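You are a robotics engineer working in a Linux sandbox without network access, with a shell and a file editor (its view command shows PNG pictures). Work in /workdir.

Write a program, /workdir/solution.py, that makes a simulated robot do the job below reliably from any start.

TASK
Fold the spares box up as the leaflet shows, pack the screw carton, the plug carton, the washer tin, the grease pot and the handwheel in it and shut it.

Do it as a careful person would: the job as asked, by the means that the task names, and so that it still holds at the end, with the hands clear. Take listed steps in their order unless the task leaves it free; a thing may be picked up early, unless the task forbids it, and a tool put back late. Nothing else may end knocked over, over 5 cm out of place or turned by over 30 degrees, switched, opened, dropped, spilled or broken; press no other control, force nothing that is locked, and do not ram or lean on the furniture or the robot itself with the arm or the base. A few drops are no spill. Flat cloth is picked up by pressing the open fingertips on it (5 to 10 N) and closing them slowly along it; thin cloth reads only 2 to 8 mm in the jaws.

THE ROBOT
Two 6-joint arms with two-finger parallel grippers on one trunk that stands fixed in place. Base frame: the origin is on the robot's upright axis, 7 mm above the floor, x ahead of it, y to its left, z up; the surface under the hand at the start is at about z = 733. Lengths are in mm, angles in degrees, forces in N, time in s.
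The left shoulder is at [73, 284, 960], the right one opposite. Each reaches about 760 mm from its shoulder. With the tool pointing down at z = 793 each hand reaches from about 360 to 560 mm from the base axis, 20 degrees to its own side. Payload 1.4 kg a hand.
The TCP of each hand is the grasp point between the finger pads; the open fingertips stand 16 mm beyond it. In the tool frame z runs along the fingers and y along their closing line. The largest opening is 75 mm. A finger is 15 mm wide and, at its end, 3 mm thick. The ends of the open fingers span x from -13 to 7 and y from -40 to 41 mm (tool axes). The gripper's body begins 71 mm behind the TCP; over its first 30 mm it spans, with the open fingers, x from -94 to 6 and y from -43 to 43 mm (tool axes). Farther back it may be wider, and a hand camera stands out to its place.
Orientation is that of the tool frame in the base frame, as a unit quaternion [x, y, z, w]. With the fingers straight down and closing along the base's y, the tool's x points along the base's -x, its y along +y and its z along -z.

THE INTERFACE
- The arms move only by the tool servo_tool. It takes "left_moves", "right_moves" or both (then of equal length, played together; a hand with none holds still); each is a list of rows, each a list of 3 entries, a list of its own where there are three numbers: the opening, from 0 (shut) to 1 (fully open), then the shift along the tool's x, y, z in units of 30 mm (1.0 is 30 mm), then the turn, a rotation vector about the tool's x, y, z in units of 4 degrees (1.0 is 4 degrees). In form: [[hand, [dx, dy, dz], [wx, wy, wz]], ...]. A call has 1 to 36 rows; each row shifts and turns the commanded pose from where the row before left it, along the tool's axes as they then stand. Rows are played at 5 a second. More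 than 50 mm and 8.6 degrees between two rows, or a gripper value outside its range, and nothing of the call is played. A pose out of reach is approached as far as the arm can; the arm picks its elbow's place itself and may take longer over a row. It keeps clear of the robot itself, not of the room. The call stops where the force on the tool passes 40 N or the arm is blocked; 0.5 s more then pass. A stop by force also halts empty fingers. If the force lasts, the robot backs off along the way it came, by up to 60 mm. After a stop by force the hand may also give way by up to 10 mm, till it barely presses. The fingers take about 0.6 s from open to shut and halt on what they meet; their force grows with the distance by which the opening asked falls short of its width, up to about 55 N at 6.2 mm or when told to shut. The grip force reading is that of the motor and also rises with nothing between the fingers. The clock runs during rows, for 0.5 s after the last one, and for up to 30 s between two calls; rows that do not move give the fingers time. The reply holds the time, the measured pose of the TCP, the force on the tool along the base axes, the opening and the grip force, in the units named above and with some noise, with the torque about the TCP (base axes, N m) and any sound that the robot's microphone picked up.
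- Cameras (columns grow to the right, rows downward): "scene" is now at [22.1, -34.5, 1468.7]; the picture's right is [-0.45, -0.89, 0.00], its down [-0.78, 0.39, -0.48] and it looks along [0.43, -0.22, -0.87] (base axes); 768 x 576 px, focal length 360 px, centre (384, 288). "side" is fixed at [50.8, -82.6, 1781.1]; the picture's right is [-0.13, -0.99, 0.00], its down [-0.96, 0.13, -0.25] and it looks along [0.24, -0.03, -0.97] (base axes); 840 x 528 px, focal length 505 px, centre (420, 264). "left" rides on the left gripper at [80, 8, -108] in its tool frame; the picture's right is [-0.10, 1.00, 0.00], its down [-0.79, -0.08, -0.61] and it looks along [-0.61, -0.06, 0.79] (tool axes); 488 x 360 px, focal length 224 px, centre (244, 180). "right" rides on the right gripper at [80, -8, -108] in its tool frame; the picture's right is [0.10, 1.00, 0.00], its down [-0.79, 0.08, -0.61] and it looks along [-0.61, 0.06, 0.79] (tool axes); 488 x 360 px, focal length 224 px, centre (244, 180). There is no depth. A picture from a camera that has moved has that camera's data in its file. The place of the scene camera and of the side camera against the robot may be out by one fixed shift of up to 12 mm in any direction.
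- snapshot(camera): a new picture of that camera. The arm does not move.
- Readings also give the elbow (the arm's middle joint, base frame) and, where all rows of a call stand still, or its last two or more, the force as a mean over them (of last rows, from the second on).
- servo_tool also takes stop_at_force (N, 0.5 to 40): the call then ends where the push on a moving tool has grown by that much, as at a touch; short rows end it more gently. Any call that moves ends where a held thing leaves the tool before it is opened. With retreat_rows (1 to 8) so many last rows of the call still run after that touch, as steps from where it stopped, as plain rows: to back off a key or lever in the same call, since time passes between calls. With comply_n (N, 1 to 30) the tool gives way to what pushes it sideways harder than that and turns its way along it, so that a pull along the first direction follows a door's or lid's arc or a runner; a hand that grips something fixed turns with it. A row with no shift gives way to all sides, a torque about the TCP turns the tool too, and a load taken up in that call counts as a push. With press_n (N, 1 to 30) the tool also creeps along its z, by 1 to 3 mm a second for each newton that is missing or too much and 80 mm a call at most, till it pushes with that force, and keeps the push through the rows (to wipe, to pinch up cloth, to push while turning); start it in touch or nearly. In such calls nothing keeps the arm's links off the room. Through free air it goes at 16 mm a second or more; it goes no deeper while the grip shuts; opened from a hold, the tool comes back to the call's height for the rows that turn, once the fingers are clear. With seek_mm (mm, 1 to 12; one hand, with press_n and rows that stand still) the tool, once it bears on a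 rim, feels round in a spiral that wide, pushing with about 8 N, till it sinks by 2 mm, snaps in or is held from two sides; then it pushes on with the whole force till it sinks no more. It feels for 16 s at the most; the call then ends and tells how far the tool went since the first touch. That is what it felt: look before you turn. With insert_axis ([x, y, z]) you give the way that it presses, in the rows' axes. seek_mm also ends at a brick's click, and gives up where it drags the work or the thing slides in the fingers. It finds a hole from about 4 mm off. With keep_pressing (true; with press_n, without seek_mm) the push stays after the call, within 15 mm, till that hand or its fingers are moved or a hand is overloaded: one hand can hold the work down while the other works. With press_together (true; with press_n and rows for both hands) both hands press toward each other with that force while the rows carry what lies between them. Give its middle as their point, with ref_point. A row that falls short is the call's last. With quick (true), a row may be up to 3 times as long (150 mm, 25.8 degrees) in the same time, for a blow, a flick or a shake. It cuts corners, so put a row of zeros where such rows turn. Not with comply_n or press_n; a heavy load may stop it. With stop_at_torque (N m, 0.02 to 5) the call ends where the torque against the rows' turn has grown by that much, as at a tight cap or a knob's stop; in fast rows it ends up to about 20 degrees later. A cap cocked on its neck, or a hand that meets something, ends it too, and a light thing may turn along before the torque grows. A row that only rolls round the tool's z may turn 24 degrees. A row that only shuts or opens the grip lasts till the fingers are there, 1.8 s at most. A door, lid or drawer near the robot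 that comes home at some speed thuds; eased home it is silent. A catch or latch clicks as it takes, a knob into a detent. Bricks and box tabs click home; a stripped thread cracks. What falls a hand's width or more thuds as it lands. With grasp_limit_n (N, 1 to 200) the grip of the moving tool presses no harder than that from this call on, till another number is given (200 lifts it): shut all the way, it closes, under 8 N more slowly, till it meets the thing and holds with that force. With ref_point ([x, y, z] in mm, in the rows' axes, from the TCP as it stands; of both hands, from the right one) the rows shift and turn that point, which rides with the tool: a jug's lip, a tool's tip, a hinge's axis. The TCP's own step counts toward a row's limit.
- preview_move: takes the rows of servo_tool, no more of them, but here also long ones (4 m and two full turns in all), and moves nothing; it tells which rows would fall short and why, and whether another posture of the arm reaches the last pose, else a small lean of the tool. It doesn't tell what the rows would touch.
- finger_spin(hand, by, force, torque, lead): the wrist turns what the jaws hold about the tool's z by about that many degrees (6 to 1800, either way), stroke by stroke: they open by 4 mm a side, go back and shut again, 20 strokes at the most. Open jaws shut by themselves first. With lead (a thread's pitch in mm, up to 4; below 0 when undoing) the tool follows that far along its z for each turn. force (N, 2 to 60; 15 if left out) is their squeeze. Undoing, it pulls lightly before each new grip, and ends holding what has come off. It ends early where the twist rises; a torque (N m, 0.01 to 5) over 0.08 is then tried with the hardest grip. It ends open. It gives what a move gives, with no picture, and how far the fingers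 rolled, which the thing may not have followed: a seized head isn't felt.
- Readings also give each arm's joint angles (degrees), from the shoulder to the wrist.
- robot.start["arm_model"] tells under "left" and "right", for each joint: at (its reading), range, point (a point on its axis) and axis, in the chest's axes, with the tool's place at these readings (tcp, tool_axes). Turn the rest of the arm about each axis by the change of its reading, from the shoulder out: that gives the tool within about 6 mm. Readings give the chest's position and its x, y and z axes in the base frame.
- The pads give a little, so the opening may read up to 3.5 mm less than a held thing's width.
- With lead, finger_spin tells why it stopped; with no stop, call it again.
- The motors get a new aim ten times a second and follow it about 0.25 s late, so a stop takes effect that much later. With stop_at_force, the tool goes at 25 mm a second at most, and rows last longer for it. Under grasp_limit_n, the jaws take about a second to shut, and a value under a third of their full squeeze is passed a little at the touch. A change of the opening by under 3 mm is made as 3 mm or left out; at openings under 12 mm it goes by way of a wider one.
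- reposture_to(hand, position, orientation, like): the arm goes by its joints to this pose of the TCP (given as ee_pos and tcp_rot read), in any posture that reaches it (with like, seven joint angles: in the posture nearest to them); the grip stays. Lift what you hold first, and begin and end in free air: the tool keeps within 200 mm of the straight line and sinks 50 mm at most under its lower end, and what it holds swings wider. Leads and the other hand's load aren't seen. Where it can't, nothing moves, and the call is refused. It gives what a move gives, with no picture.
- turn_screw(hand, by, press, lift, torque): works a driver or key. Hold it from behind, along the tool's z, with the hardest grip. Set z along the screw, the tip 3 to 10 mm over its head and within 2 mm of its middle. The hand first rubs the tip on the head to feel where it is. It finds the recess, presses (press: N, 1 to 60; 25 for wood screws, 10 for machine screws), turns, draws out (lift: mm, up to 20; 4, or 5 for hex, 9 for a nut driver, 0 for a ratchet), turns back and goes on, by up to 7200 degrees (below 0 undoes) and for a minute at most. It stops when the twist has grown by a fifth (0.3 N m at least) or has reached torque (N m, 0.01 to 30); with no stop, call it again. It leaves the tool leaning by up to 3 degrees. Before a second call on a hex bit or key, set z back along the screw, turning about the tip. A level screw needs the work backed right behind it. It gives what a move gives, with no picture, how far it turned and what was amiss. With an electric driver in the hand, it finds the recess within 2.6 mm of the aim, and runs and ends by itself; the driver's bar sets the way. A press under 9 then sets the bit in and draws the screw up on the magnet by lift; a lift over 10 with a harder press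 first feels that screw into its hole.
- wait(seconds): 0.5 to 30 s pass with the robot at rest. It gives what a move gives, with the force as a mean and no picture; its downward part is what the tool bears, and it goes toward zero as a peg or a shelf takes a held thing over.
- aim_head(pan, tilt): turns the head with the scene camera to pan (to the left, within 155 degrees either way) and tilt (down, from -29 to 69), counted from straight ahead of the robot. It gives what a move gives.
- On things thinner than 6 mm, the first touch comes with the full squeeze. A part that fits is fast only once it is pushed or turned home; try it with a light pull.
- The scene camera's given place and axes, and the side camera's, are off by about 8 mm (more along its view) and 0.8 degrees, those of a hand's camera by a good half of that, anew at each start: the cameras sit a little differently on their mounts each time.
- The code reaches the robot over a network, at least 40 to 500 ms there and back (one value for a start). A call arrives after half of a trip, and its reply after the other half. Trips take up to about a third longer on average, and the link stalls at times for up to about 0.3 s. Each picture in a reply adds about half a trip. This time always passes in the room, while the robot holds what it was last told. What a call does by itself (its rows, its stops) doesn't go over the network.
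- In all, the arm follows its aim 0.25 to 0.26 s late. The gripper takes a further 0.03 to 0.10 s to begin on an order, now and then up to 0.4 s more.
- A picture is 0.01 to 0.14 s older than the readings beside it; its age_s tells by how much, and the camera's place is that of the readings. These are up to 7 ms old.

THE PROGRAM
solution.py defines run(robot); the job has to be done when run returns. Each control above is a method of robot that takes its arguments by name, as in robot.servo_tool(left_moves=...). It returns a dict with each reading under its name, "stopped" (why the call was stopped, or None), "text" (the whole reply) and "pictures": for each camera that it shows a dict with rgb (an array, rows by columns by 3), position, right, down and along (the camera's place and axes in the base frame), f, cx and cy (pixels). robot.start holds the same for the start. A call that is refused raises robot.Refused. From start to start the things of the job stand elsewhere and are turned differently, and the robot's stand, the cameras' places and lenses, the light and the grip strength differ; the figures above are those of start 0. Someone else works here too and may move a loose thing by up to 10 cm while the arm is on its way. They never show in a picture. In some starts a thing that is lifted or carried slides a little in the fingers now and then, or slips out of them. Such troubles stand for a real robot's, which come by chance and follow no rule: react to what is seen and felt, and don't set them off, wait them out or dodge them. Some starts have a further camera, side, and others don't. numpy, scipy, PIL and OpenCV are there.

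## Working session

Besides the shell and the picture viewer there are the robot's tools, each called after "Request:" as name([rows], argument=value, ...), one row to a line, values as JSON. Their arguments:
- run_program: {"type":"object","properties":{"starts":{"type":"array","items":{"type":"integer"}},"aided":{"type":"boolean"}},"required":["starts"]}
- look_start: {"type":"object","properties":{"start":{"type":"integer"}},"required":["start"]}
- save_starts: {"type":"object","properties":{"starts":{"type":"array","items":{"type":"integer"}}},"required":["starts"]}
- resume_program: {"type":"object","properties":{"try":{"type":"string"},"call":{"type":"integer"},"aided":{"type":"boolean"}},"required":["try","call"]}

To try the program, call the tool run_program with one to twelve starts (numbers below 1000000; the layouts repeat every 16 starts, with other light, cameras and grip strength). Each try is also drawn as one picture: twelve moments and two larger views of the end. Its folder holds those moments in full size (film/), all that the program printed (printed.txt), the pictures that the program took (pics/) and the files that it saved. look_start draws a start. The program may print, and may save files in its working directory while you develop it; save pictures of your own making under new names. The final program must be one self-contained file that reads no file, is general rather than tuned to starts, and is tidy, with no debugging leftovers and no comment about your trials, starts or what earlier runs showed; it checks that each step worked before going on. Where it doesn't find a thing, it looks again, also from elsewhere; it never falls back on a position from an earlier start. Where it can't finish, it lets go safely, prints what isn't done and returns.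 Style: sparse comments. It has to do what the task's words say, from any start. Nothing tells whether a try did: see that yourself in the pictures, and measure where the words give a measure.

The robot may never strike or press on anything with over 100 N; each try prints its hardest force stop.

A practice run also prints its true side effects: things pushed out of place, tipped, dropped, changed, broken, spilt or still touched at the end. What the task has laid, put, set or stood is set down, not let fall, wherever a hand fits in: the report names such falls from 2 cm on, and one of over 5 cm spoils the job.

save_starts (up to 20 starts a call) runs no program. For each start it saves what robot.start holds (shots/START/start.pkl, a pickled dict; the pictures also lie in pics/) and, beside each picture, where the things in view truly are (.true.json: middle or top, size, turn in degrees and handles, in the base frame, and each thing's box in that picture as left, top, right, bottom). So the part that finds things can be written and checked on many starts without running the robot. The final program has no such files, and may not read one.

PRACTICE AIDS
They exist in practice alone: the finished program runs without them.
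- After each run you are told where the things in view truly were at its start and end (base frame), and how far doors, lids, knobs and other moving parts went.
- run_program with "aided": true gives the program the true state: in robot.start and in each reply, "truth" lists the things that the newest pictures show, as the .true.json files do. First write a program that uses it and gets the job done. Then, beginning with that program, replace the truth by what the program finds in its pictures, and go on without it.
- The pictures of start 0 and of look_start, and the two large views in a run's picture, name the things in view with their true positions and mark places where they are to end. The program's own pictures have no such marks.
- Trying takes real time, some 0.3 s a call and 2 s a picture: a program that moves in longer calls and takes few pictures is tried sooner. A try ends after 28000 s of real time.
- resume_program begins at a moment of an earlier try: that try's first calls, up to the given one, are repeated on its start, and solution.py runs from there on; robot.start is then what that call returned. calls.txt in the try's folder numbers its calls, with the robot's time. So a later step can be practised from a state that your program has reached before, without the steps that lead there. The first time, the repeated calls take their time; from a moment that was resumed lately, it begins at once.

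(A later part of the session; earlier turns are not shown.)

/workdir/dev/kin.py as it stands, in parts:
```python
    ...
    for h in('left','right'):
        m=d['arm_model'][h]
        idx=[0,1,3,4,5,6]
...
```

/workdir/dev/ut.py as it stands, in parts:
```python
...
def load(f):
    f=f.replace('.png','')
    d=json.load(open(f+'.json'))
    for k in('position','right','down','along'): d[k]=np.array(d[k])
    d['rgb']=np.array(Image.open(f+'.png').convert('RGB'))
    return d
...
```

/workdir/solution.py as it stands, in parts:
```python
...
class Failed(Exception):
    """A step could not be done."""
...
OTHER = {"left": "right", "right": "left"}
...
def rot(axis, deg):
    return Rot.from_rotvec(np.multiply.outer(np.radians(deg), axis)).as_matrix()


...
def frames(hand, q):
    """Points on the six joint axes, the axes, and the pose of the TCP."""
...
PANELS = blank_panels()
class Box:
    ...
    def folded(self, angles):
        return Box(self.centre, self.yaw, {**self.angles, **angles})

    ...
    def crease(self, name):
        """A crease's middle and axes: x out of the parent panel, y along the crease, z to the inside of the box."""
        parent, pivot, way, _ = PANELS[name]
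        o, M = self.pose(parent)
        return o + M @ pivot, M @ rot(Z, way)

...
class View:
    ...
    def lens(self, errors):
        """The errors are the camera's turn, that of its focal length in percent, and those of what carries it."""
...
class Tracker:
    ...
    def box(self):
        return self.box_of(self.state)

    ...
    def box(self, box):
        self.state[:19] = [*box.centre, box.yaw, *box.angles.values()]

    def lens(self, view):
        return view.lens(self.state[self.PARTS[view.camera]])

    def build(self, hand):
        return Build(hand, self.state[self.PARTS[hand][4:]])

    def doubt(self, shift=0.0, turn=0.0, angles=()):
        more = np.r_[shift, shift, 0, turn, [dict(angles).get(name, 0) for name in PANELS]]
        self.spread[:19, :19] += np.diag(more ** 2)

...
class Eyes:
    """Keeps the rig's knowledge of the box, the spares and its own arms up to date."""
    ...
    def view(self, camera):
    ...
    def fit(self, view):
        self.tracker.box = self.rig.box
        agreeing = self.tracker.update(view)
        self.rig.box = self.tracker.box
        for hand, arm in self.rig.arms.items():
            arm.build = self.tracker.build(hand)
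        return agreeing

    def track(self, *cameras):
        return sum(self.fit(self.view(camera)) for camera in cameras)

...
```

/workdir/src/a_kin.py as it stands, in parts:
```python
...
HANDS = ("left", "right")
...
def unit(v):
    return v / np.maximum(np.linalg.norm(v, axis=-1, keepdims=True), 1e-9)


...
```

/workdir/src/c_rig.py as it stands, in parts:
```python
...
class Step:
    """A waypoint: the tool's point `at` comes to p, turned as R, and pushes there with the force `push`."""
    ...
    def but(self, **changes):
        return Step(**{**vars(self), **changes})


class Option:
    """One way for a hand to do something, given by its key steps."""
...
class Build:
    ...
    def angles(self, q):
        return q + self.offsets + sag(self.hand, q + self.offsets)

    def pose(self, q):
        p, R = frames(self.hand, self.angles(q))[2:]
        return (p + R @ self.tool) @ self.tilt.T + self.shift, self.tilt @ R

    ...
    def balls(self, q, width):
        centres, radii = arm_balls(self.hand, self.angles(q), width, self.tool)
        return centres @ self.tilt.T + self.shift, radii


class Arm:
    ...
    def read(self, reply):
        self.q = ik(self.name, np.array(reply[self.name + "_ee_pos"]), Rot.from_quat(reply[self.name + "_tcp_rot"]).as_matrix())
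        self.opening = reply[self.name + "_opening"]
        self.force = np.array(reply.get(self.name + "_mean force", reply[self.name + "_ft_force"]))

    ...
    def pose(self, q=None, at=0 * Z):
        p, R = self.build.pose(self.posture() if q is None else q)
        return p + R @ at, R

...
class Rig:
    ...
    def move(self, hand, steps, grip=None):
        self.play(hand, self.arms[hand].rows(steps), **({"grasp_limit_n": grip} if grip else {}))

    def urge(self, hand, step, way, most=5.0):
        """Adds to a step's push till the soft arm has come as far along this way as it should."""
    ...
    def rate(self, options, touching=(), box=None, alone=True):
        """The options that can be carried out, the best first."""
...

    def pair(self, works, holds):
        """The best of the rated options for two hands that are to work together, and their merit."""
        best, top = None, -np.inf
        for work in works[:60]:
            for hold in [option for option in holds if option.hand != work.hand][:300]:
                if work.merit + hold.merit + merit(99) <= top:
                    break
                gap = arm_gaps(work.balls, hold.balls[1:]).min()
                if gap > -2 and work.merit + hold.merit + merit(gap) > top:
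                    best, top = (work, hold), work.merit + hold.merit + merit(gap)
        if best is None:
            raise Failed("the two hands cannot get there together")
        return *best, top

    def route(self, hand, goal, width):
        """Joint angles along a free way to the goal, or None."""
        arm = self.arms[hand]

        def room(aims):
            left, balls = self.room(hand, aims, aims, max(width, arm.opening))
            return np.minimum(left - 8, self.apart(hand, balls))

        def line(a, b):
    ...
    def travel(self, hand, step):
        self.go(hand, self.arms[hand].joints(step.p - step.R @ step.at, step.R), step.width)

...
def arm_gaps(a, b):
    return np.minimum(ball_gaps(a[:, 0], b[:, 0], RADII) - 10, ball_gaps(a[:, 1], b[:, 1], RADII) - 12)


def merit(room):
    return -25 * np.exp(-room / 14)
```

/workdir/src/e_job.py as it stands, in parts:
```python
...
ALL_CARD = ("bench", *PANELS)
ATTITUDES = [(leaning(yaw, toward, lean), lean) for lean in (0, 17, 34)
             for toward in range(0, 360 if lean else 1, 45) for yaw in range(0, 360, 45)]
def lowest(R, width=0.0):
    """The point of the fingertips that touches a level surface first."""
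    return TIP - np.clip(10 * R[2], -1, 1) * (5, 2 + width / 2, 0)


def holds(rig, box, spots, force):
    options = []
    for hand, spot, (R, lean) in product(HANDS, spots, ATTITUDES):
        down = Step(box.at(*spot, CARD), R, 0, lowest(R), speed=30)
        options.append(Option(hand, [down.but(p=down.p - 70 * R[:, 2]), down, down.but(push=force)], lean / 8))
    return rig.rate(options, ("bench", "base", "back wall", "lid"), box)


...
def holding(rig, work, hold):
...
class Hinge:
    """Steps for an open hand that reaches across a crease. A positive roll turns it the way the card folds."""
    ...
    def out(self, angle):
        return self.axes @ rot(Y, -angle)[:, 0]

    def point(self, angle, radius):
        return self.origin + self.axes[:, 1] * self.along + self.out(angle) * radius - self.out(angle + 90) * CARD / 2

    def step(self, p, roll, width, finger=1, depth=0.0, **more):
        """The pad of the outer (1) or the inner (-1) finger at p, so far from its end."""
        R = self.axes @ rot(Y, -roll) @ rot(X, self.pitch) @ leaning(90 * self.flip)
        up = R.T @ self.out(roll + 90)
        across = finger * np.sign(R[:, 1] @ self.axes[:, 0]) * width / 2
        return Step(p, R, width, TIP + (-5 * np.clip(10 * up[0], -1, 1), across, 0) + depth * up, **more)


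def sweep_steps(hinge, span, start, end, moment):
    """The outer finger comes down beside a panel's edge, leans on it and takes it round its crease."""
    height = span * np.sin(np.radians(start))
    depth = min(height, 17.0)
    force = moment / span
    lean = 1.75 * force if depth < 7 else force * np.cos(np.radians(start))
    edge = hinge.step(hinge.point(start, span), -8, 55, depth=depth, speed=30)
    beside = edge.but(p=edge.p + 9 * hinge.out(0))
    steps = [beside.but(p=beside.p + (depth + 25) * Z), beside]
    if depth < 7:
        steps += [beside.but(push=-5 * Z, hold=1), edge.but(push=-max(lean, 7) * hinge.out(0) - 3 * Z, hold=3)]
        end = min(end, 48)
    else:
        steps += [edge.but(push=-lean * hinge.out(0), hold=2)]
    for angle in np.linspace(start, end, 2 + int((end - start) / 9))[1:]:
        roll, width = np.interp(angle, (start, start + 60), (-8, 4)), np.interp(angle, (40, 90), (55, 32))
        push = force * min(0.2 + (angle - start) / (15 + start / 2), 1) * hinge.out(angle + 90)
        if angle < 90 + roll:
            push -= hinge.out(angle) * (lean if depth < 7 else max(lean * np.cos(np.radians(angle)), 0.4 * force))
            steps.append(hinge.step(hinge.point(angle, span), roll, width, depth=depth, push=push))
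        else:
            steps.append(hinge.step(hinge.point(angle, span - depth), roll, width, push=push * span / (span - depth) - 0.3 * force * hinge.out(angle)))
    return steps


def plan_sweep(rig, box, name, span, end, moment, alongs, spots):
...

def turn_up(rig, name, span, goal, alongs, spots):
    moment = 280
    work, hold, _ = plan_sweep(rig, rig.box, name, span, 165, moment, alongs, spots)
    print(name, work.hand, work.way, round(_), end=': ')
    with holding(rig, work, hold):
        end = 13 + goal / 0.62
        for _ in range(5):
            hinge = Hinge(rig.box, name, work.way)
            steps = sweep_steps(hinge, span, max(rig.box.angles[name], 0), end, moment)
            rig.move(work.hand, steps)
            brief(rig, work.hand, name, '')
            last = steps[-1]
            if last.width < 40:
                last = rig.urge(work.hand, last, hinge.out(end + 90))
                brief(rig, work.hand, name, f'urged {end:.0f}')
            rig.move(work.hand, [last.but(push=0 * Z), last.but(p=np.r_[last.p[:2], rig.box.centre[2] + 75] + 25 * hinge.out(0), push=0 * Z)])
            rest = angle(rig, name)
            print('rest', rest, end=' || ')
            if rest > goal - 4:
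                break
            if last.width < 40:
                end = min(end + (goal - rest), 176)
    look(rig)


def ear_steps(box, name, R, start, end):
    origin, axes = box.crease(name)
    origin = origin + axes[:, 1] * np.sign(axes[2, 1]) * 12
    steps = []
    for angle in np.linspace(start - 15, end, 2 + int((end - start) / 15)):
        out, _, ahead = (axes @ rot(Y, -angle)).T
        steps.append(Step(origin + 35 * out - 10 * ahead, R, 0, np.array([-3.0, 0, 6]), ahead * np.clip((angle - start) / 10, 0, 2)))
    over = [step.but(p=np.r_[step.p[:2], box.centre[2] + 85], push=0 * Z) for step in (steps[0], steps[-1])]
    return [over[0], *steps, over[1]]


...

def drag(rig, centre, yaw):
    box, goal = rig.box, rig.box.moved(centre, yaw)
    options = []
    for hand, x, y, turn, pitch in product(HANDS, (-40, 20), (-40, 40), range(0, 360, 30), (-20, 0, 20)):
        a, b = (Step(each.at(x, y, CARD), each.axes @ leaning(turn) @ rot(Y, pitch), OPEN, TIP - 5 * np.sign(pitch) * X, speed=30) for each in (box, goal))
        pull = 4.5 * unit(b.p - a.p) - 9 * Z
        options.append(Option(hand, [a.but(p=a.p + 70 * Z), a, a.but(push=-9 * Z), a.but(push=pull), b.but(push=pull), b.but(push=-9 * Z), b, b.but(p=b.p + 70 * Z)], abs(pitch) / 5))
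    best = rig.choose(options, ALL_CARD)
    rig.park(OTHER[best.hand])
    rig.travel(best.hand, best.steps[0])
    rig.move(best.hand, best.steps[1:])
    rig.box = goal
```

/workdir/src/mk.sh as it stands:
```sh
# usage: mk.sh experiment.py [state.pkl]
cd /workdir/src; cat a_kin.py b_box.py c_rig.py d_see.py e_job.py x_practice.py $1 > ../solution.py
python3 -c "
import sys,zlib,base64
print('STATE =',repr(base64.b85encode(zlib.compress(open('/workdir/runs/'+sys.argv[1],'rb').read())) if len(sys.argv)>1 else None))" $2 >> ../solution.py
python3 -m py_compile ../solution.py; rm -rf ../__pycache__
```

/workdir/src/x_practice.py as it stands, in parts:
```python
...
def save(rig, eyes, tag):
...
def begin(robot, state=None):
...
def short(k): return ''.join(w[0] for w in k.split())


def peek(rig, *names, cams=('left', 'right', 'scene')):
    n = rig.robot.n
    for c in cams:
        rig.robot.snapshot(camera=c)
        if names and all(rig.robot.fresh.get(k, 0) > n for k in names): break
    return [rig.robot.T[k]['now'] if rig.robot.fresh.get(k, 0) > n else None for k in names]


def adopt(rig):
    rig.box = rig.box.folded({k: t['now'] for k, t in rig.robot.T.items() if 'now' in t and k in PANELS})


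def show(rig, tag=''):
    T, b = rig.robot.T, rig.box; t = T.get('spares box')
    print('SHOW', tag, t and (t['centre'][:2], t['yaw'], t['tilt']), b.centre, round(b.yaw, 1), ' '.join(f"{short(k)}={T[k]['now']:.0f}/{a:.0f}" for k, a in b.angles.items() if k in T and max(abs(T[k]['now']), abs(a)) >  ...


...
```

Request:
run_program(starts=[12], aided=true)

```text
start 12: the program ran to its end; ended at 121 s after 55 calls; force stops 0; side effects: none; picture: runs/031_start12/film.png
truly, at the start (base frame, mm): spares box middle [340.0, 34.0, 742.0], turned 44.0 degrees; screw carton middle [490.0, -228.0, 752.0], turned -105.0 degrees; spares box inside top [339.0, 35.0, 744.0], turned 44.0 degrees; plug carton middle [673.0, -34.0, 752.0], turned -43.0 degrees; washer tin middle [559.0, -162.0, 751.0], turned 178.0 degrees; grease pot middle [594.0, -225.0, 753.0], turned -139.0 degrees; handwheel middle [603.0, 69.0, 753.0], turned 52.0 degrees; spares box back wall middle [259.0, 117.0, 742.0], turned to -0.0 degrees (shut 90.0, open 0.0); spares box left front ear middle [332.0, -138.0, 742.0], turned to -0.0 degrees (shut 90.0, open 0.0); spares box right side middle [430.0, 122.0, 742.0], turned to 0.0 degrees (shut 90.0, open 0.0); spares box right back ear middle [349.0, 205.0, 742.0], turned to 0.0 degrees (shut 90.0, open 0.0); leaflet middle [459.0, 287.0, 888.0], turned -51.0 degrees; spares box left side middle [250.0, -54.0, 742.0], turned to 0.0 degrees (shut 90.0, open 0.0); spares box left back ear middle [169.0, 29.0, 742.0], turned to 0.0 degrees (shut 90.0, open 0.0); spares box front wall middle [421.0, -49.0, 742.0], turned to -0.0 degrees (shut 90.0, open 0.0); spares box lid middle [181.0, 196.0, 742.0], turned to 0.0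 degrees (shut 90.0, open 0.0)
truly, at the end (base frame, mm): spares box middle [369.0, 0.0, 742.0], turned 43.0 degrees; screw carton middle [490.0, -228.0, 752.0], turned -105.0 degrees; spares box inside top [368.0, 2.0, 744.0], turned 43.0 degrees; plug carton middle [673.0, -34.0, 752.0], turned -43.0 degrees; washer tin middle [559.0, -162.0, 751.0], turned 178.0 degrees; grease pot middle [594.0, -225.0, 753.0], turned -139.0 degrees; handwheel middle [603.0, 69.0, 753.0], turned 52.0 degrees; spares box right lid wing middle [298.0, 248.0, 742.0], turned to 0.0 degrees (shut 90.0, open 0.0); leaflet middle [459.0, 287.0, 888.0], turned -51.0 degrees; spares box lid flap middle [142.0, 245.0, 742.0], turned to 0.0 degrees (shut 90.0, open 0.0); spares box lid middle [215.0, 167.0, 742.0], turned to -0.0 degrees (shut 90.0, open 0.0); spares box left front ear middle [357.0, -171.0, 742.0], turned to 0.0 degrees (shut 90.0, open 0.0); spares box right back ear middle [383.0, 171.0, 742.0], turned to 0.0 degrees (shut 90.0, open 0.0); spares box left side middle [277.0, -85.0, 742.0], turned to 0.0 degrees (shut 90.0, open 0.0); spares box back wall middle [290.0, 86.0, 742.0], turned to 0.0 degrees (shut 90.0, open 0.0); spares box left lid wing middle [127.0, 90.0, 742.0], turned to 0.0 degrees (shut 90.0, open 0.0)
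truly, parts that move: spares box back wall turns from 90 (shut) to 0 (open) degrees: -0 at the start, -0 to -0 on the way, 0 at the end; spares box left front ear turns from 90 (shut) to 0 (open) degrees: -0 at the start, -0 to -0 on the way, 0 at the end; spares box right side turns from 90 (shut) to 0 (open) degrees: 0 at the start, 0 to 0 on the way, 0 at the end; spares box right back ear turns from 90 (shut) to 0 (open) degrees: 0 at the start, 0 to 0 on the way, 0 at the end; spares box left side turns from 90 (shut) to 0 (open) degrees: 0 at the start, 0 to 0 on the way, 0 at the end; spares box left back ear turns from 90 (shut) to 0 (open) degrees: 0 at the start, 0 to 0 on the way, 0 at the end; spares box front wall turns from 90 (shut) to 0 (open) degrees: -0 at the start, -0 to -0 on the way, 0 at the end; spares box lid turns from 90 (shut) to 0 (open) degrees: 0 at the start, 0 to 0 on the way, -0 at the end
<cal@49>
SHOW  ([340.0, 34.0], 44.0, 0) [354.4  28.1 740.7] 44.4 
{'sc': array([14., -4.]), 'pl': array([13., -4.]), 'wa': array([13., -3.]), 'gr': array([13., -3.]), 'ha': array([13., -3.])}
113
SHOW  ([369.0, 0.0], 43.0, 0) [383.7  -5.2 740.7] 43.0 
<drag@55>
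```

```bash
cd /workdir/src; cp e_job.py old_job.py; python3 - <<'E'
c=open('c_rig.py').read()
i=c.index('    def pair(self'); j=c.index('    def route(')
c=c[:i]+'''    def pair(self, works, holds):
        """The best of the rated options for a hand that works and one that holds against it, and their merit."""
        best, top = None, -np.inf
        for work in works[:60]:
            hardest = max(work.steps, key=lambda step: np.hypot(*step.push[:2]))
            for hold in [option for option in holds if option.hand != work.hand][:300]:
                if work.merit + hold.merit <= top:
                    break
                lever = hold.steps[1].p - hardest.p
                total = work.merit + hold.merit - abs(lever[0] * hardest.push[1] - lever[1] * hardest.push[0]) / 70
                if total > top:
                    gap = arm_gaps(work.balls, hold.balls[1:]).min()
                    if gap > -2 and total + merit(gap) > top:
                        best, top = (work, hold), total + merit(gap)
        if best is None:
            raise Failed("the two hands cannot get there together")
        return *best, top

'''+c[j:]
open('c_rig.py','w').write(c)
e=open('e_job.py').read()
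i=e.index('def turn_up'); j=e.index('def ear_steps')
e=e[:i]+'''def release_steps(hinge, steps, span, end):
    """The finger lets a panel spring back gently and leaves it upward."""
    rest = 0.62 * (end - 13)
    back = [step.but(push=0.3 * step.push) for step in steps[:3:-1] if (step.p - hinge.point(rest, span)) @ hinge.out(rest + 90) > 0]
    beside = hinge.step(hinge.point(rest, span) + 12 * hinge.out(0), -8, 55, depth=5.0)
    return back + [beside, beside.but(p=beside.p + 40 * Z)]


def turn_up(rig, name, span, goal, alongs, spots, moment=280):
    eyes = rig.eyes
    work, hold, _ = plan_sweep(rig, rig.box, name, span, 165, moment, alongs, spots)
    print('\\n', name, work.hand, work.way, round(_), rig.box.axes.T @ (hold.steps[1].p - rig.box.centre), end=': ')
    with holding(rig, work, hold):
        end = 13 + goal / 0.62
        eyes.tracker.doubt(3, 1)
        eyes.track("scene", work.hand)
        for _ in range(5):
            hinge = Hinge(rig.box, name, work.way)
            steps = sweep_steps(hinge, span, max(rig.box.angles[name], 0), end, moment)
            rig.move(work.hand, steps[:4])
            brief(rig, work.hand, name, steps[3])
            rig.move(work.hand, steps[4:])
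            last = steps[-1]
            brief(rig, work.hand, name, last)
            if last.width < 40:
                last = rig.urge(work.hand, last, hinge.out(end + 90))
                brief(rig, work.hand, name, last)
            rig.move(work.hand, release_steps(hinge, steps, span, end if last.width < 40 else 48))
            rest = eyes.gauge(name, work.hand)
            print('rest', round(rest), end=' || ')
            if rest > goal - 4:
                break
            if last.width < 40:
                end = min(end + (goal - rest), 176)
    show(rig)


'''+e[j:]
open('e_job.py','w').write(e)
E
cat >> x_practice.py <<'E'


DATA = []


def true_gauge(eyes, name, hand):
    rig = eyes.rig; eyes.tracker.doubt(6, 3, {k: 1 for k in list(PANELS)[1:]})
    views = [eyes.view(c) for c in ('scene', OTHER[hand], hand)]; adopt(rig); true = rig.box.angles
    n = [eyes.fit(v) for v in views]
    if n[0] == 0 or n[2] == 0: print('fit', n, end=' ')
    DATA.append((name, true, vars(rig.box), [(v.camera, v.picture, v.cast, vars(eyes.tracker.lens(v))) for v in views], {h: (a.build.angles(a.q), a.opening) for h, a in rig.arms.items()}))
    pickle.dump(DATA, open('gauge.pkl', 'wb'))
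    return rig.box.angles[name]


Eyes.gauge = true_gauge


def brief(rig, h, name, step):
    """angle, (radius, along, angle) of the finger, force on the card (radial, along, tangential)"""
    th, = peek(rig, name, cams=(h, OTHER[h], 'scene')); o, A = rig.box.crease(name); a = rig.arms[h]; d = A.T @ (a.pose(at=step.at)[0] - o)
    t = rig.robot.T['spares box']['tilt']; f = (A @ rot(Y, -(th or 0))).T @ -a.force
    print(th and round(th), f'r{np.hypot(d[0], d[2]):.0f} y{d[1]:.0f} a{np.degrees(np.arctan2(d[2], d[0])):.0f} F{f[0]:.0f},{f[1]:.0f},{f[2]:.0f}' + (f' tilt{t}' if t else ''), end=' | '); return th
E
cat > x7.py <<'E'


def main(rig, eyes):
    for name in ('left side','right side'):
        turn_up(rig,name,49,87,(-40,-20,0,20,40),list(product((-50,0,50),(-55,-25,0,25,55))))
        save(rig,eyes,short(name))
E
cat > ../dev/dry.py <<'E'
import sys,pickle,numpy as np,time,os
sys.path.insert(0,'/workdir'); sys.dont_write_bytecode=True; os.chdir('/tmp')
import solution as S
class Fake:
    class Refused(Exception): pass
    def __init__(s,n):
        s.start=pickle.load(open(f'/workdir/shots/{n}/start.pkl','rb')); s.r={k:v for k,v in s.start.items() if k!='arm_model'}; s.r['text']=''
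    def put(s,h,q): p,R=S.frames(h,q)[2:]; s.r[h+'_ee_pos']=p;s.r[h+'_tcp_rot']=S.Rot.from_matrix(R).as_quat()
    def servo_tool(s,**k):
        for h in S.HANDS: s.put(h,s.rig.arms[h].aim)
        return s.r
    def __getattr__(s,n): return lambda **k:s.r
S.brief=S.say=S.show=S.save=S.adopt=lambda *a,**k:None
S.peek=lambda rig,*n,**k:[0]*len(n)
S.Eyes.track=lambda *a:50
def gauge(e,name,hand):
    a=e.rig.box.angles[name]; a=25 if a<10 and 'ear' not in name else 88; e.rig.box=e.rig.box.folded({name:a}); return a
S.Eyes.gauge=gauge
t=time.time(); f=Fake(0); rig,eyes=S.begin(f,S.STATE); f.rig=rig
S.main(rig,eyes)
print('dry ok',round(time.time()-t))
E
sh mk.sh x7.py 031_start12/drag.pkl; python3 ../dev/dry.py; tail -3 ../runs/031_start12/calls.txt | cut -c1-100
```

```text
 left side right (0, 1, -20) -10 [50.  0.  3.]: rest 25 || rest 88 || 
 right side left (20, -1, -30) -35 [-50. -55.   3.]: rest 25 || rest 88 || dry ok 6
53 119.1 s servo_tool
54 120.3 s wait
55 120.6 s snapshot
```

Request:
resume_program(try="031_start12", call=55, aided=true)

```text
start 12: the program ran to its end; ended at 308 s after 115 calls; force stops 0; side effects: none; picture: runs/032_start12/film.png
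truly, at the start (base frame, mm): spares box middle [340.0, 34.0, 742.0], turned 44.0 degrees; screw carton middle [490.0, -228.0, 752.0], turned -105.0 degrees; spares box inside top [339.0, 35.0, 744.0], turned 44.0 degrees; plug carton middle [673.0, -34.0, 752.0], turned -43.0 degrees; washer tin middle [559.0, -162.0, 751.0], turned 178.0 degrees; grease pot middle [594.0, -225.0, 753.0], turned -139.0 degrees; handwheel middle [603.0, 69.0, 753.0], turned 52.0 degrees; spares box back wall middle [259.0, 117.0, 742.0], turned to -0.0 degrees (shut 90.0, open 0.0); spares box left front ear middle [332.0, -138.0, 742.0], turned to -0.0 degrees (shut 90.0, open 0.0); spares box right side middle [430.0, 122.0, 742.0], turned to 0.0 degrees (shut 90.0, open 0.0); spares box right back ear middle [349.0, 205.0, 742.0], turned to 0.0 degrees (shut 90.0, open 0.0); leaflet middle [459.0, 287.0, 888.0], turned -51.0 degrees; spares box left side middle [250.0, -54.0, 742.0], turned to 0.0 degrees (shut 90.0, open 0.0); spares box left back ear middle [169.0, 29.0, 742.0], turned to 0.0 degrees (shut 90.0, open 0.0); spares box front wall middle [421.0, -49.0, 742.0], turned to -0.0 degrees (shut 90.0, open 0.0); spares box lid middle [181.0, 196.0, 742.0], turned to 0.0 degrees (shut 90.0, open 0.0)
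truly, at the end (base frame, mm): spares box middle [354.0, -4.0, 742.0], turned 50.0 degrees; screw carton middle [490.0, -228.0, 752.0], turned -105.0 degrees; spares box inside top [353.0, -3.0, 744.0], turned 50.0 degrees; plug carton middle [673.0, -34.0, 752.0], turned -43.0 degrees; washer tin middle [559.0, -162.0, 751.0], turned 178.0 degrees; grease pot middle [594.0, -225.0, 753.0], turned -139.0 degrees; handwheel middle [603.0, 69.0, 753.0], turned 52.0 degrees; spares box left side middle [287.0, -84.0, 767.0], turned to 83.0 degrees (shut 90.0, open 0.0); spares box left front ear middle [374.0, -163.0, 766.0], turned to -11.0 degrees (shut 90.0, open 0.0); spares box front wall middle [444.0, -78.0, 742.0], turned to 0.0 degrees (shut 90.0, open 0.0); spares box wall top middle [465.0, -96.0, 742.0], turned to -0.0 degrees (shut 90.0, open 0.0); spares box inner wall middle [486.0, -113.0, 742.0], turned to -0.0 degrees (shut 90.0, open 0.0); spares box right side middle [421.0, 77.0, 767.0], turned to 83.5 degrees (shut 90.0, open 0.0); spares box right front ear middle [514.0, 6.0, 766.0], turned to -11.0 degrees (shut 90.0, open 0.0); spares box left back ear middle [195.0, -15.0, 766.0], turned to -11.0 degrees (shut 90.0, open 0.0); spares box back wall middle [265.0, 71.0, 742.0], turned to -0.0 degrees (shut 90.0, open 0.0)
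truly, parts that move: spares box back wall turns from 90 (shut) to 0 (open) degrees: -0 at the start, -0 to -0 on the way, -0 at the end; spares box left front ear turns from 90 (shut) to 0 (open) degrees: -0 at the start, -28.1 to -0 on the way, -11 at the end; spares box right side turns from 90 (shut) to 0 (open) degrees: 0 at the start, 0 to 146.9 on the way, 83.5 at the end; spares box right back ear turns from 90 (shut) to 0 (open) degrees: 0 at the start, -27.9 to 0 on the way, -11 at the end; spares box left side turns from 90 (shut) to 0 (open) degrees: 0 at the start, 0 to 147 on the way, 83 at the end; spares box left back ear turns from 90 (shut) to 0 (open) degrees: 0 at the start, -28 to 0 on the way, -11 at the end; spares box front wall turns from 90 (shut) to 0 (open) degrees: -0 at the start, -0 to 0.1 on the way, 0 at the end; spares box lid turns from 90 (shut) to 0 (open) degrees: 0 at the start, 0 to 0 on the way, 0 at the end

 left side right (0, 1, -20) -10 [50.  0.  3.]: -0.0 r45 y2 a-0 F-13,1,-4 | 0 r60 y18 a137 F-3,0,-2 | rest 0 || -0.0 r44 y2 a-0 F-13,-1,-5 | 1 r59 y19 a138 F-2,1,-1 | rest 1 || 1 r44 y-3 a1 F-12,1,-4 | 37 r45 y-2 a41 F-12,2,7 | rest 14 || 21 r47 y0 a22 F-5,-1,3 | 140 r38 y2 a140 F-3,-1,13 | 147 r38 y2 a148 F-4,-2,14 | rest 84 || SHOW  ([370.0, 0.0], 43.0, 0) [384.6  -5.2 741.1] 43.3 ls=83/84 lfe=-11/-12 lbe=-11/-11
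<ls@57>

 right side left (20, -1, -30) -35 [-50. -55.   3.]: -0.0 r44 y23 a-2 F-10,-0,-4 | -0.0 r38 y47 a171 F-1,2,0 | rest 0 || -0.0 r44 y23 a-1 F-10,0,-5 | 3 r33 y49 a164 F0,1,2 | rest 4 || 3 r45 y23 a3 F-10,-1,-5 | 40 r46 y24 a43 F-11,3,7 | rest 18 || 23 r48 y20 a23 F-4,2,3 | 139 r32 y21 a138 F-8,-3,13 | 147 r32 y21 a147 F-9,-4,17 | rest 84 || SHOW  ([354.0, -4.0], 50.0, 0) [367.5  -9.3 740.7] 50.4 ls=83/83 lfe=-11/-11 lbe=-11/-11 rs=84/84 rfe=-11/-11 rbe=-11/-11
<rs@115>
```

```bash
cd /workdir/src; cat > x8.py <<'E'


def main(rig, eyes):
    name='left side'; span=49
    work, hold, _ = plan_sweep(rig, rig.box, name, span, 165, 280, (0,), [(55,0)])
    h=work.hand
    with holding(rig, work, hold):
        for pitch in (0,-10,-20,-30,12,25):
            print('\npitch',pitch,end=': ')
            for roll,follow in ((-15,0),(-6,0),(3,0),(3,1)):
                def steps():
                    H=Hinge(rig.box,name,(0,work.way[1],pitch))
                    e=H.step(H.point(0,span),roll,55,speed=30); b=e.but(p=e.p+9*H.out(0))
                    S=[b.but(p=b.p+25*Z),b,b.but(push=-5*Z,hold=1),e.but(push=-8*H.out(0)-3*Z,hold=3)]
                    return S+[H.step(H.point(a,span),roll+a*follow,55,push=-8*H.out(a)+a*.42*H.out(a+90),speed=15,hold=1) for a in (4,8,12)]
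                if not rig.rate([Option(h,steps())],ALL_CARD,alone=False): print('x',end=' ; '); continue
                rig.travel(h,steps()[0]); eyes.tracker.doubt(2,1); eyes.track(h); S=steps()
                rig.move(h,S); brief(rig,h,name,S[-1])
                rig.move(h,[S[-1].but(push=0*Z),S[0]])
    show(rig)
E
sh mk.sh x8.py 031_start12/drag.pkl; python3 ../dev/dry.py
```

```text
pitch 0: 
pitch -10: 
pitch -20: 
pitch -30: x ; 
pitch 12: x ; 
pitch 25: x ; x ; dry ok 1
```

Request:
resume_program(try="031_start12", call=55, aided=true)

```text
start 12: the program ran to its end; ended at 360 s after 125 calls; force stops 0; side effects: none; picture: runs/033_start12/film.png
truly, at the start (base frame, mm): spares box middle [340.0, 34.0, 742.0], turned 44.0 degrees; screw carton middle [490.0, -228.0, 752.0], turned -105.0 degrees; spares box inside top [339.0, 35.0, 744.0], turned 44.0 degrees; plug carton middle [673.0, -34.0, 752.0], turned -43.0 degrees; washer tin middle [559.0, -162.0, 751.0], turned 178.0 degrees; grease pot middle [594.0, -225.0, 753.0], turned -139.0 degrees; handwheel middle [603.0, 69.0, 753.0], turned 52.0 degrees; spares box back wall middle [259.0, 117.0, 742.0], turned to -0.0 degrees (shut 90.0, open 0.0); spares box left front ear middle [332.0, -138.0, 742.0], turned to -0.0 degrees (shut 90.0, open 0.0); spares box right side middle [430.0, 122.0, 742.0], turned to 0.0 degrees (shut 90.0, open 0.0); spares box right back ear middle [349.0, 205.0, 742.0], turned to 0.0 degrees (shut 90.0, open 0.0); leaflet middle [459.0, 287.0, 888.0], turned -51.0 degrees; spares box left side middle [250.0, -54.0, 742.0], turned to 0.0 degrees (shut 90.0, open 0.0); spares box left back ear middle [169.0, 29.0, 742.0], turned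 to 0.0 degrees (shut 90.0, open 0.0); spares box front wall middle [421.0, -49.0, 742.0], turned to -0.0 degrees (shut 90.0, open 0.0); spares box lid middle [181.0, 196.0, 742.0], turned to 0.0 degrees (shut 90.0, open 0.0)
truly, at the end (base frame, mm): spares box middle [372.0, 0.0, 742.0], turned 44.0 degrees; screw carton middle [490.0, -228.0, 752.0], turned -105.0 degrees; spares box inside top [371.0, 2.0, 744.0], turned 44.0 degrees; plug carton middle [673.0, -34.0, 752.0], turned -43.0 degrees; washer tin middle [559.0, -162.0, 751.0], turned 178.0 degrees; grease pot middle [594.0, -225.0, 753.0], turned -139.0 degrees; handwheel middle [603.0, 69.0, 753.0], turned 52.0 degrees; spares box right side middle [463.0, 88.0, 742.0], turned to 0.1 degrees (shut 90.0, open 0.0); spares box right back ear middle [383.0, 171.0, 742.0], turned to 0.1 degrees (shut 90.0, open 0.0); spares box back wall middle [291.0, 84.0, 742.0], turned to 0.0 degrees (shut 90.0, open 0.0); spares box right front ear middle [544.0, 3.0, 742.0], turned to 0.0 degrees (shut 90.0, open 0.0); spares box front wall middle [452.0, -84.0, 742.0], turned to 0.0 degrees (shut 90.0, open 0.0); spares box wall top middle [472.0, -104.0, 742.0], turned to -0.0 degrees (shut 90.0, open 0.0); spares box left side middle [281.0, -87.0, 742.0], turned to 0.0 degrees (shut 90.0, open 0.0); spares box inner wall middle [491.0, -124.0, 742.0], turned to -0.0 degrees (shut 90.0, open 0.0); leaflet middle [459.0, 287.0, 888.0], turned -51.0 degrees
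truly, parts that move: spares box back wall turns from 90 (shut) to 0 (open) degrees: -0 at the start, -0 to -0 on the way, 0 at the end; spares box left front ear turns from 90 (shut) to 0 (open) degrees: -0 at the start, -0 to 0.1 on the way, 0.1 at the end; spares box right side turns from 90 (shut) to 0 (open) degrees: 0 at the start, 0 to 0.1 on the way, 0.1 at the end; spares box right back ear turns from 90 (shut) to 0 (open) degrees: 0 at the start, 0 to 0.1 on the way, 0.1 at the end; spares box left side turns from 90 (shut) to 0 (open) degrees: 0 at the start, 0 to 11 on the way, 0 at the end; spares box left back ear turns from 90 (shut) to 0 (open) degrees: 0 at the start, 0 to 0.1 on the way, 0.1 at the end; spares box front wall turns from 90 (shut) to 0 (open) degrees: -0 at the start, -0 to 0.1 on the way, 0 at the end; spares box lid turns from 90 (shut) to 0 (open) degrees: 0 at the start, 0 to 0 on the way, -0 at the end

pitch 0: -0.0 r60 y9 a127 F-1,1,1 | 10 r44 y-0 a10 F-8,-0,5 | -0.0 r42 y6 a141 F0,-0,2 | -0.0 r25 y3 a148 F-2,-1,-1 | 
pitch -10: 11 r44 y-1 a13 F-8,-1,5 | 10 r44 y1 a11 F-7,0,5 | -0.0 r35 y8 a136 F-0,-1,1 | -0.0 r21 y3 a137 F-2,-1,-1 | 
pitch -20: 11 r46 y1 a13 F-10,-1,4 | 10 r45 y2 a12 F-6,-2,6 | -0.0 r26 y8 a125 F-0,-0,1 | -0.0 r18 y2 a120 F-4,1,-1 | 
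pitch -30: 11 r46 y3 a12 F-9,-1,5 | 10 r45 y4 a11 F-7,-1,4 | -0.0 r21 y7 a107 F0,-1,1 | x ; 
pitch 12: x ; 11 r44 y-1 a12 F-8,-1,4 | -0.0 r46 y3 a143 F-0,0,1 | -0.0 r29 y1 a149 F-3,-1,0 | 
pitch 25: x ; x ; -0.0 r45 y-4 a143 F2,-0,2 | -0.0 r27 y-1 a149 F-3,1,-0 | SHOW  ([372.0, 1.0], 44.0, 0) [387.1  -3.4 740.8] 43.8
```

```bash
cd /workdir/src; python3 - <<'E'
e=open('e_job.py').read()
i=e.index('def sweep_steps'); j=e.index('def drag')
e=e[:i]+'''def sprung(angle):
    """Where a crease comes to rest that has been bent this far."""
    return 0.62 * (angle - 13)


def lift_steps(hinge, span, force, end=48):
    """The outer finger slides along the bench to a panel's edge, leans on it and takes it up by friction."""
    lean = max(1.75 * force, 6)
    edge = hinge.step(hinge.point(0, span), -8, 55, speed=30)
    beside = edge.but(p=edge.p + 9 * hinge.out(0))
    steps = [beside.but(p=beside.p + 35 * Z), beside, beside.but(push=-5 * Z, hold=1), edge.but(push=-lean * hinge.out(0) - 3 * Z, hold=3)]
    for angle in np.linspace(0, end, 13)[1:]:
        push = force * min(angle / 13, 1) * hinge.out(angle + 90) - lean * hinge.out(angle)
        steps.append(hinge.step(hinge.point(angle, span), -8, 55, push=push, speed=15, hold=int(angle < 22)))
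    return steps


def sweep_steps(hinge, span, force, start, end):
    """The outer finger comes down beside a raised panel and takes it on round its crease."""
    depth = min(span * np.sin(np.radians(start)), 15.0)
    edge = hinge.step(hinge.point(start, span), -8, 55, depth=depth, speed=30)
    beside = edge.but(p=edge.p + 9 * hinge.out(0))
    steps = [beside.but(p=beside.p + (depth + 25) * Z), beside, edge, edge.but(push=-force * np.cos(np.radians(start)) * hinge.out(0))]
    for angle in np.linspace(start, end, 2 + int((end - start) / 9))[1:]:
        roll, width = np.interp(angle, (start, start + 60), (-8, 4)), np.interp(angle, (40, 90), (55, 32))
        push = force * min(0.2 + (angle - start) / (15 + start / 2), 1) * (1 + angle / 350) * hinge.out(angle + 90)
        push -= force * max(np.cos(np.radians(angle)), 0.3) * hinge.out(angle)
        if angle < 90 + roll:
            steps.append(hinge.step(hinge.point(angle, span), roll, width, depth=depth, push=push, speed=35))
        else:
            steps.append(hinge.step(hinge.point(angle, span - depth), roll, width, push=push * span / (span - depth), speed=35))
    return steps


def release_steps(hinge, steps, span, end):
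    """The finger lets a panel spring back gently and leaves it upward."""
    rest = sprung(end)
    back = [step.but(push=0.3 * step.push, speed=60, hold=0) for step in steps[:3:-1] if (step.p - hinge.origin) @ hinge.out(rest + 90) > 0]
    beside = hinge.step(hinge.point(rest, span) + 12 * hinge.out(0), -8, 55, depth=5.0)
    return back + [beside, beside.but(p=beside.p + 40 * Z)]


def plan_sweep(rig, box, name, span, force, alongs, spots):
    options = []
    for way in product(alongs, (1, -1), range(-30, 31, 10)):
        hinge = Hinge(box, name, way)
        steps = lift_steps(hinge, span, force)[:4] + sweep_steps(hinge, span, force, 25, 160)[:2:-4][::-1]
        options += [Option(hand, steps, abs(way[2]) / 6 + abs(way[0]) / 40, way) for hand in HANDS]
    return rig.pair(rig.rate(options, ALL_CARD, box), holds(rig, box, spots, force * box.crease(name)[1][:, 0] - 23 * Z))


def turn_up(rig, name, span, force, goal, alongs, spots):
    eyes = rig.eyes
    work, hold, _ = plan_sweep(rig, rig.box, name, span, force, alongs, spots)
    print('\\n', name, work.hand, work.way, round(_), rig.box.axes.T @ (hold.steps[1].p - rig.box.centre), end=': ')
    with holding(rig, work, hold):
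        beyond = 13 + goal / 0.62
        eyes.tracker.doubt(3, 1)
        eyes.track("scene", work.hand)
        for _ in range(6):
            hinge, start = Hinge(rig.box, name, work.way), rig.box.angles[name]
            end = 48 if start < 9 else beyond
            steps = lift_steps(hinge, span, force) if start < 9 else sweep_steps(hinge, span, force, start, end)
            rig.move(work.hand, steps)
            brief(rig, work.hand, name, steps[-1])
            if end > 90:
                rig.urge(work.hand, steps[-1], hinge.out(end + 90))
                brief(rig, work.hand, name, steps[-1])
            rig.move(work.hand, release_steps(hinge, steps, span, end))
            rest = eyes.gauge(name, work.hand)
            print('rest', round(rest), end=' || ')
            if rest > goal - 4:
                break
            if end > 90:
                beyond = min(end + (goal - rest), 176)
    show(rig)


def ear_steps(box, name, R, end):
    origin, axes = box.crease(name)
    origin, start = origin + axes[:, 1] * np.sign(axes[2, 1]) * 12, box.angles[name]
    steps = []
    for angle in np.linspace(start - 12, end, 12):
        out, _, ahead = (axes @ rot(Y, -angle)).T
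        steps.append(Step(origin + 35 * out - 7 * ahead, R, 0, np.array([-1.0, 0, 8]), ahead * np.clip((angle - start) / 10, 0, 2.5), 40))
    return [steps[0].but(p=steps[0].p + 45 * Z), *steps]


def plan_ear(rig, box, name, end):
    options = []
    for R, lean in ATTITUDES:
        steps = ear_steps(box, name, R, end)
        options += [Option(hand, [steps[k] for k in (0, 1, 5, 9, -1)], lean / 5, R) for hand in HANDS]
    return rig.pair(rig.rate(options, (name,), box), holds(rig, box, list(product((-50, 50), (-45, 45))), -16 * Z, 40))


def turn_in(rig, name, end=140):
    work, hold, _ = plan_ear(rig, rig.box, name, end)
    print(name, work.hand, work.way[:, 2] * 10, round(_), end=': ')
    with holding(rig, work, hold):
        rig.eyes.tracker.doubt(3, 1)
        rig.eyes.track("scene", work.hand)
        steps = ear_steps(rig.box, name, work.way, end)
        rig.move(work.hand, steps)
        brief(rig, work.hand, name, steps[-1])
        rig.urge(work.hand, steps[-1], unit(steps[-1].push), 2)
        brief(rig, work.hand, name, steps[-1])
        back = [step.but(push=0 * Z) for step in steps[:-7:-1]]
        rig.move(work.hand, back + [back[-1].but(p=back[-1].p + 55 * Z)])
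        rig.eyes.gauge(name, work.hand)
    show(rig)


'''+e[j:]
e=e.replace("def holds(rig, box, spots, force):","def holds(rig, box, spots, force, width=0):").replace("R, 0, lowest(R), speed=30)","R, width, lowest(R, width), speed=30)")
e=e.replace("down.but(push=force)], lean / 8))","down.but(push=force)], lean / 8 + width * abs(R[2, 1]) / 3))")
open('e_job.py','w').write(e)
E
cat > x7.py <<'E'


def main(rig, eyes):
    for name in ('left side','right side'):
        turn_up(rig,name,49,5.7,87,(-40,-20,0,20,40),list(product((-50,0,50),(-55,-25,0,25,55))))
    save(rig,eyes,'sides')
    for name in ('left front ear','right front ear','right back ear','left back ear'):
        turn_in(rig,name); save(rig,eyes,short(name))
E
sh mk.sh x7.py 031_start12/drag.pkl; python3 ../dev/dry.py
```

```text
 left side right (0, 1, -20) -11 [50.  0.  3.]: rest 25 || rest 88 || 
 right side left (40, -1, -30) -36 [-50. -55.   3.]: rest 25 || rest 88 || left front ear right [-2.1  2.1 -9.6] -9: right front ear right [ 4.   4.  -8.3] -24: right back ear left [ 2.9  0.  -9.6] -22: left back ear left [-0.  -2.9 -9.6] -34: dry ok 12
```

Request:
resume_program(try="031_start12", call=55, aided=true)

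```text
start 12: the program ran to its end; ended at 516 s after 197 calls; force stops 0; side effects: none; picture: runs/034_start12/film.png
truly, at the start (base frame, mm): spares box middle [340.0, 34.0, 742.0], turned 44.0 degrees; screw carton middle [490.0, -228.0, 752.0], turned -105.0 degrees; spares box inside top [339.0, 35.0, 744.0], turned 44.0 degrees; plug carton middle [673.0, -34.0, 752.0], turned -43.0 degrees; washer tin middle [559.0, -162.0, 751.0], turned 178.0 degrees; grease pot middle [594.0, -225.0, 753.0], turned -139.0 degrees; handwheel middle [603.0, 69.0, 753.0], turned 52.0 degrees; spares box back wall middle [259.0, 117.0, 742.0], turned to -0.0 degrees (shut 90.0, open 0.0); spares box left front ear middle [332.0, -138.0, 742.0], turned to -0.0 degrees (shut 90.0, open 0.0); spares box right side middle [430.0, 122.0, 742.0], turned to 0.0 degrees (shut 90.0, open 0.0); spares box right back ear middle [349.0, 205.0, 742.0], turned to 0.0 degrees (shut 90.0, open 0.0); leaflet middle [459.0, 287.0, 888.0], turned -51.0 degrees; spares box left side middle [250.0, -54.0, 742.0], turned to 0.0 degrees (shut 90.0, open 0.0); spares box left back ear middle [169.0, 29.0, 742.0], turned to 0.0 degrees (shut 90.0, open 0.0); spares box front wall middle [421.0, -49.0, 742.0], turned to -0.0 degrees (shut 90.0, open 0.0); spares box lid middle [181.0, 196.0, 742.0], turned to 0.0 degrees (shut 90.0, open 0.0)
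truly, at the end (base frame, mm): spares box middle [355.0, -2.0, 742.0], turned 51.0 degrees; screw carton middle [490.0, -228.0, 752.0], turned -105.0 degrees; spares box inside top [354.0, -1.0, 744.0], turned 51.0 degrees; plug carton middle [673.0, -34.0, 752.0], turned -43.0 degrees; washer tin middle [559.0, -162.0, 751.0], turned 178.0 degrees; grease pot middle [594.0, -225.0, 753.0], turned -139.0 degrees; handwheel middle [642.0, 34.0, 753.0], turned 51.0 degrees; spares box left side middle [290.0, -83.0, 767.0], turned to 84.2 degrees (shut 90.0, open 0.0); spares box left front ear middle [381.0, -157.0, 767.0], turned to 0.9 degrees (shut 90.0, open 0.0); spares box front wall middle [445.0, -76.0, 742.0], turned to 0.1 degrees (shut 90.0, open 0.0); spares box wall top middle [467.0, -93.0, 742.0], turned to -0.3 degrees (shut 90.0, open 0.0); spares box inner wall middle [488.0, -111.0, 743.0], turned to 1.4 degrees (shut 90.0, open 0.0); spares box right side middle [419.0, 76.0, 767.0], turned to 90.2 degrees (shut 90.0, open 0.0); spares box right front ear middle [510.0, 2.0, 767.0], turned to 0.3 degrees (shut 90.0, open 0.0); spares box left back ear middle [199.0, -10.0, 767.0], turned to -2.3 degrees (shut 90.0, open 0.0); spares box back wall middle [265.0, 71.0, 742.0], turned to 0.0 degrees (shut 90.0, open 0.0)
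truly, parts that move: spares box back wall turns from 90 (shut) to 0 (open) degrees: -0 at the start, -2 to 0.7 on the way, 0 at the end; spares box left front ear turns from 90 (shut) to 0 (open) degrees: -0 at the start, -29.6 to 19 on the way, 0.9 at the end; spares box right side turns from 90 (shut) to 0 (open) degrees: 0 at the start, 0 to 159.7 on the way, 90.2 at the end; spares box right back ear turns from 90 (shut) to 0 (open) degrees: 0 at the start, -73.5 to 11.3 on the way, -1.2 at the end; spares box left side turns from 90 (shut) to 0 (open) degrees: 0 at the start, 0 to 147.4 on the way, 84.2 at the end; spares box left back ear turns from 90 (shut) to 0 (open) degrees: 0 at the start, -29.5 to 0 on the way, -2.3 at the end; spares box front wall turns from 90 (shut) to 0 (open) degrees: -0 at the start, -3.4 to 0.5 on the way, 0.1 at the end; spares box lid turns from 90 (shut) to 0 (open) degrees: 0 at the start, 0 to 0 on the way, 0 at the end

 left side right (0, 1, -20) -11 [50.  0.  3.]: 0 r69 y19 a128 F-1,-0,1 | rest 0 || 2 r70 y19 a128 F-2,1,-1 | rest 2 || 44 r44 y1 a46 F-8,0,7 | rest 21 || 141 r33 y2 a143 F-5,-1,14 | 147 r33 y2 a149 F-5,-2,18 | rest 85 || SHOW  ([370.0, 0.0], 43.0, 0) [383.8  -5.8 741.4] 43.4 ls=84/85 lfe=-12/-12 lbe=-12/-12

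 right side left (40, -1, -30) -35 [-50. -55.   3.]: 14 r26 y69 a27 F-12,2,7 | rest 0 || 7 r34 y68 a148 F-1,2,2 | rest 6 || 51 r41 y43 a50 F-8,0,6 | fit [67, 27, 0] rest 23 || 144 r35 y46 a144 F-12,-4,18 | 149 r35 y46 a149 F-10,-4,19 | rest 83 || 158 r35 y49 a154 F-9,-4,20 | 160 r35 y49 a154 F-8,-4,20 | rest 90 || SHOW  ([356.0, -2.0], 51.0, 0) [370.   -8.1 741. ] 51.0 ls=84/85 lfe=-12/-12 lbe=-12/-12 rs=90/90 rfe=-37/-37 rbe=-37/-37
<sides@113>
left front ear right [-2.1  2.1 -9.6] -10: 19 r22 y-15 a28 F-11,3,4 tilt1 | 19 r4 y-19 a55 F-7,5,5 | SHOW  ([356.0, -2.0], 51.0, 0) [369.2  -7.9 740.1] 50.9 ls=84/84 lfe=2/2 lbe=-12/-11 rs=90/90 rfe=-37/-37 rbe=-37/-36
<lfe@134>
right front ear right [ 2.1  2.1 -9.6] -25: 14 r8 y28 a55 F-5,-3,2 | 14 r8 y28 a55 F-5,-3,2 | SHOW  ([355.0, -2.0], 51.0, 0) [369.2  -8.2 740.3] 51.0 iw=1/2 ls=84/84 lfe=2/2 lbe=-12/-12 rs=90/91 rfe=4/4 rbe=-37/-36
<rfe@153>
right back ear left [ 2.1 -2.1 -9.6] -13: 11 r20 y-9 a26 F-10,6,4 | -1 r45 y-17 a-175 F-2,1,-0 | SHOW  ([355.0, -2.0], 51.0, 0) [369.9  -8.9 740.2] 50.8 ls=84/85 lfe=2/2 lbe=-12/-12 rs=90/90 rfe=3/3
<rbe@176>
left back ear left [-4.  -4.  -8.3] -33: -2 r22 y26 a90 F-10,-8,-4 | -2 r11 y30 a91 F-10,-8,-3 | SHOW  ([355.0, -2.0], 51.0, 0) [369.2  -7.8 740.1] 50.9 ls=84/85 lbe=-2/-2 rs=90/90
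<lbe@197>
```

```bash
cd /workdir/src; cat > x8.py <<'E'


def main(rig, eyes):
  span=49
  for name,FR in (('right side',(15,15)),('left side',(8,12,15))):
    work, hold, m = plan_sweep(rig, rig.box, name, span, 7.5, (-20,0,20,40), list(product((-30,0,30),(-55,-25,0,25,55))))
    h=work.hand; print('\n',name,work.way,m,rig.box.axes.T @ (hold.steps[1].p - rig.box.centre))
    with holding(rig, work, hold):
        for fr in FR:
            print('\nfr',fr,end=': '); eyes.tracker.doubt(2,1); eyes.track(h)
            H=Hinge(rig.box,name,work.way)
            e=H.step(H.point(0,span),-8,55,speed=30); b=e.but(p=e.p+9*H.out(0))
            S=[b.but(p=b.p+25*Z),b,b.but(push=-5*Z,hold=1),e.but(push=-fr*H.out(0)-3*Z,hold=3)]
            rig.move(h,S); brief(rig,h,name,S[-1])
            for a in (4,8,11,14,17,21):
                s=H.step(H.point(a,span),-8,55,push=-fr*H.out(a)+min(a*.42,6)*H.out(a+90),speed=15,hold=1)
                rig.move(h,[s])
                if (brief(rig,h,name,s) or 0)<a-8: break
            rig.move(h,[s.but(push=0*Z),S[0]]); print(peek(rig,name))
  show(rig)
E
sh mk.sh x8.py 031_start12/drag.pkl; python3 ../dev/dry.py | tail -1
```

```text
dry ok 8
```

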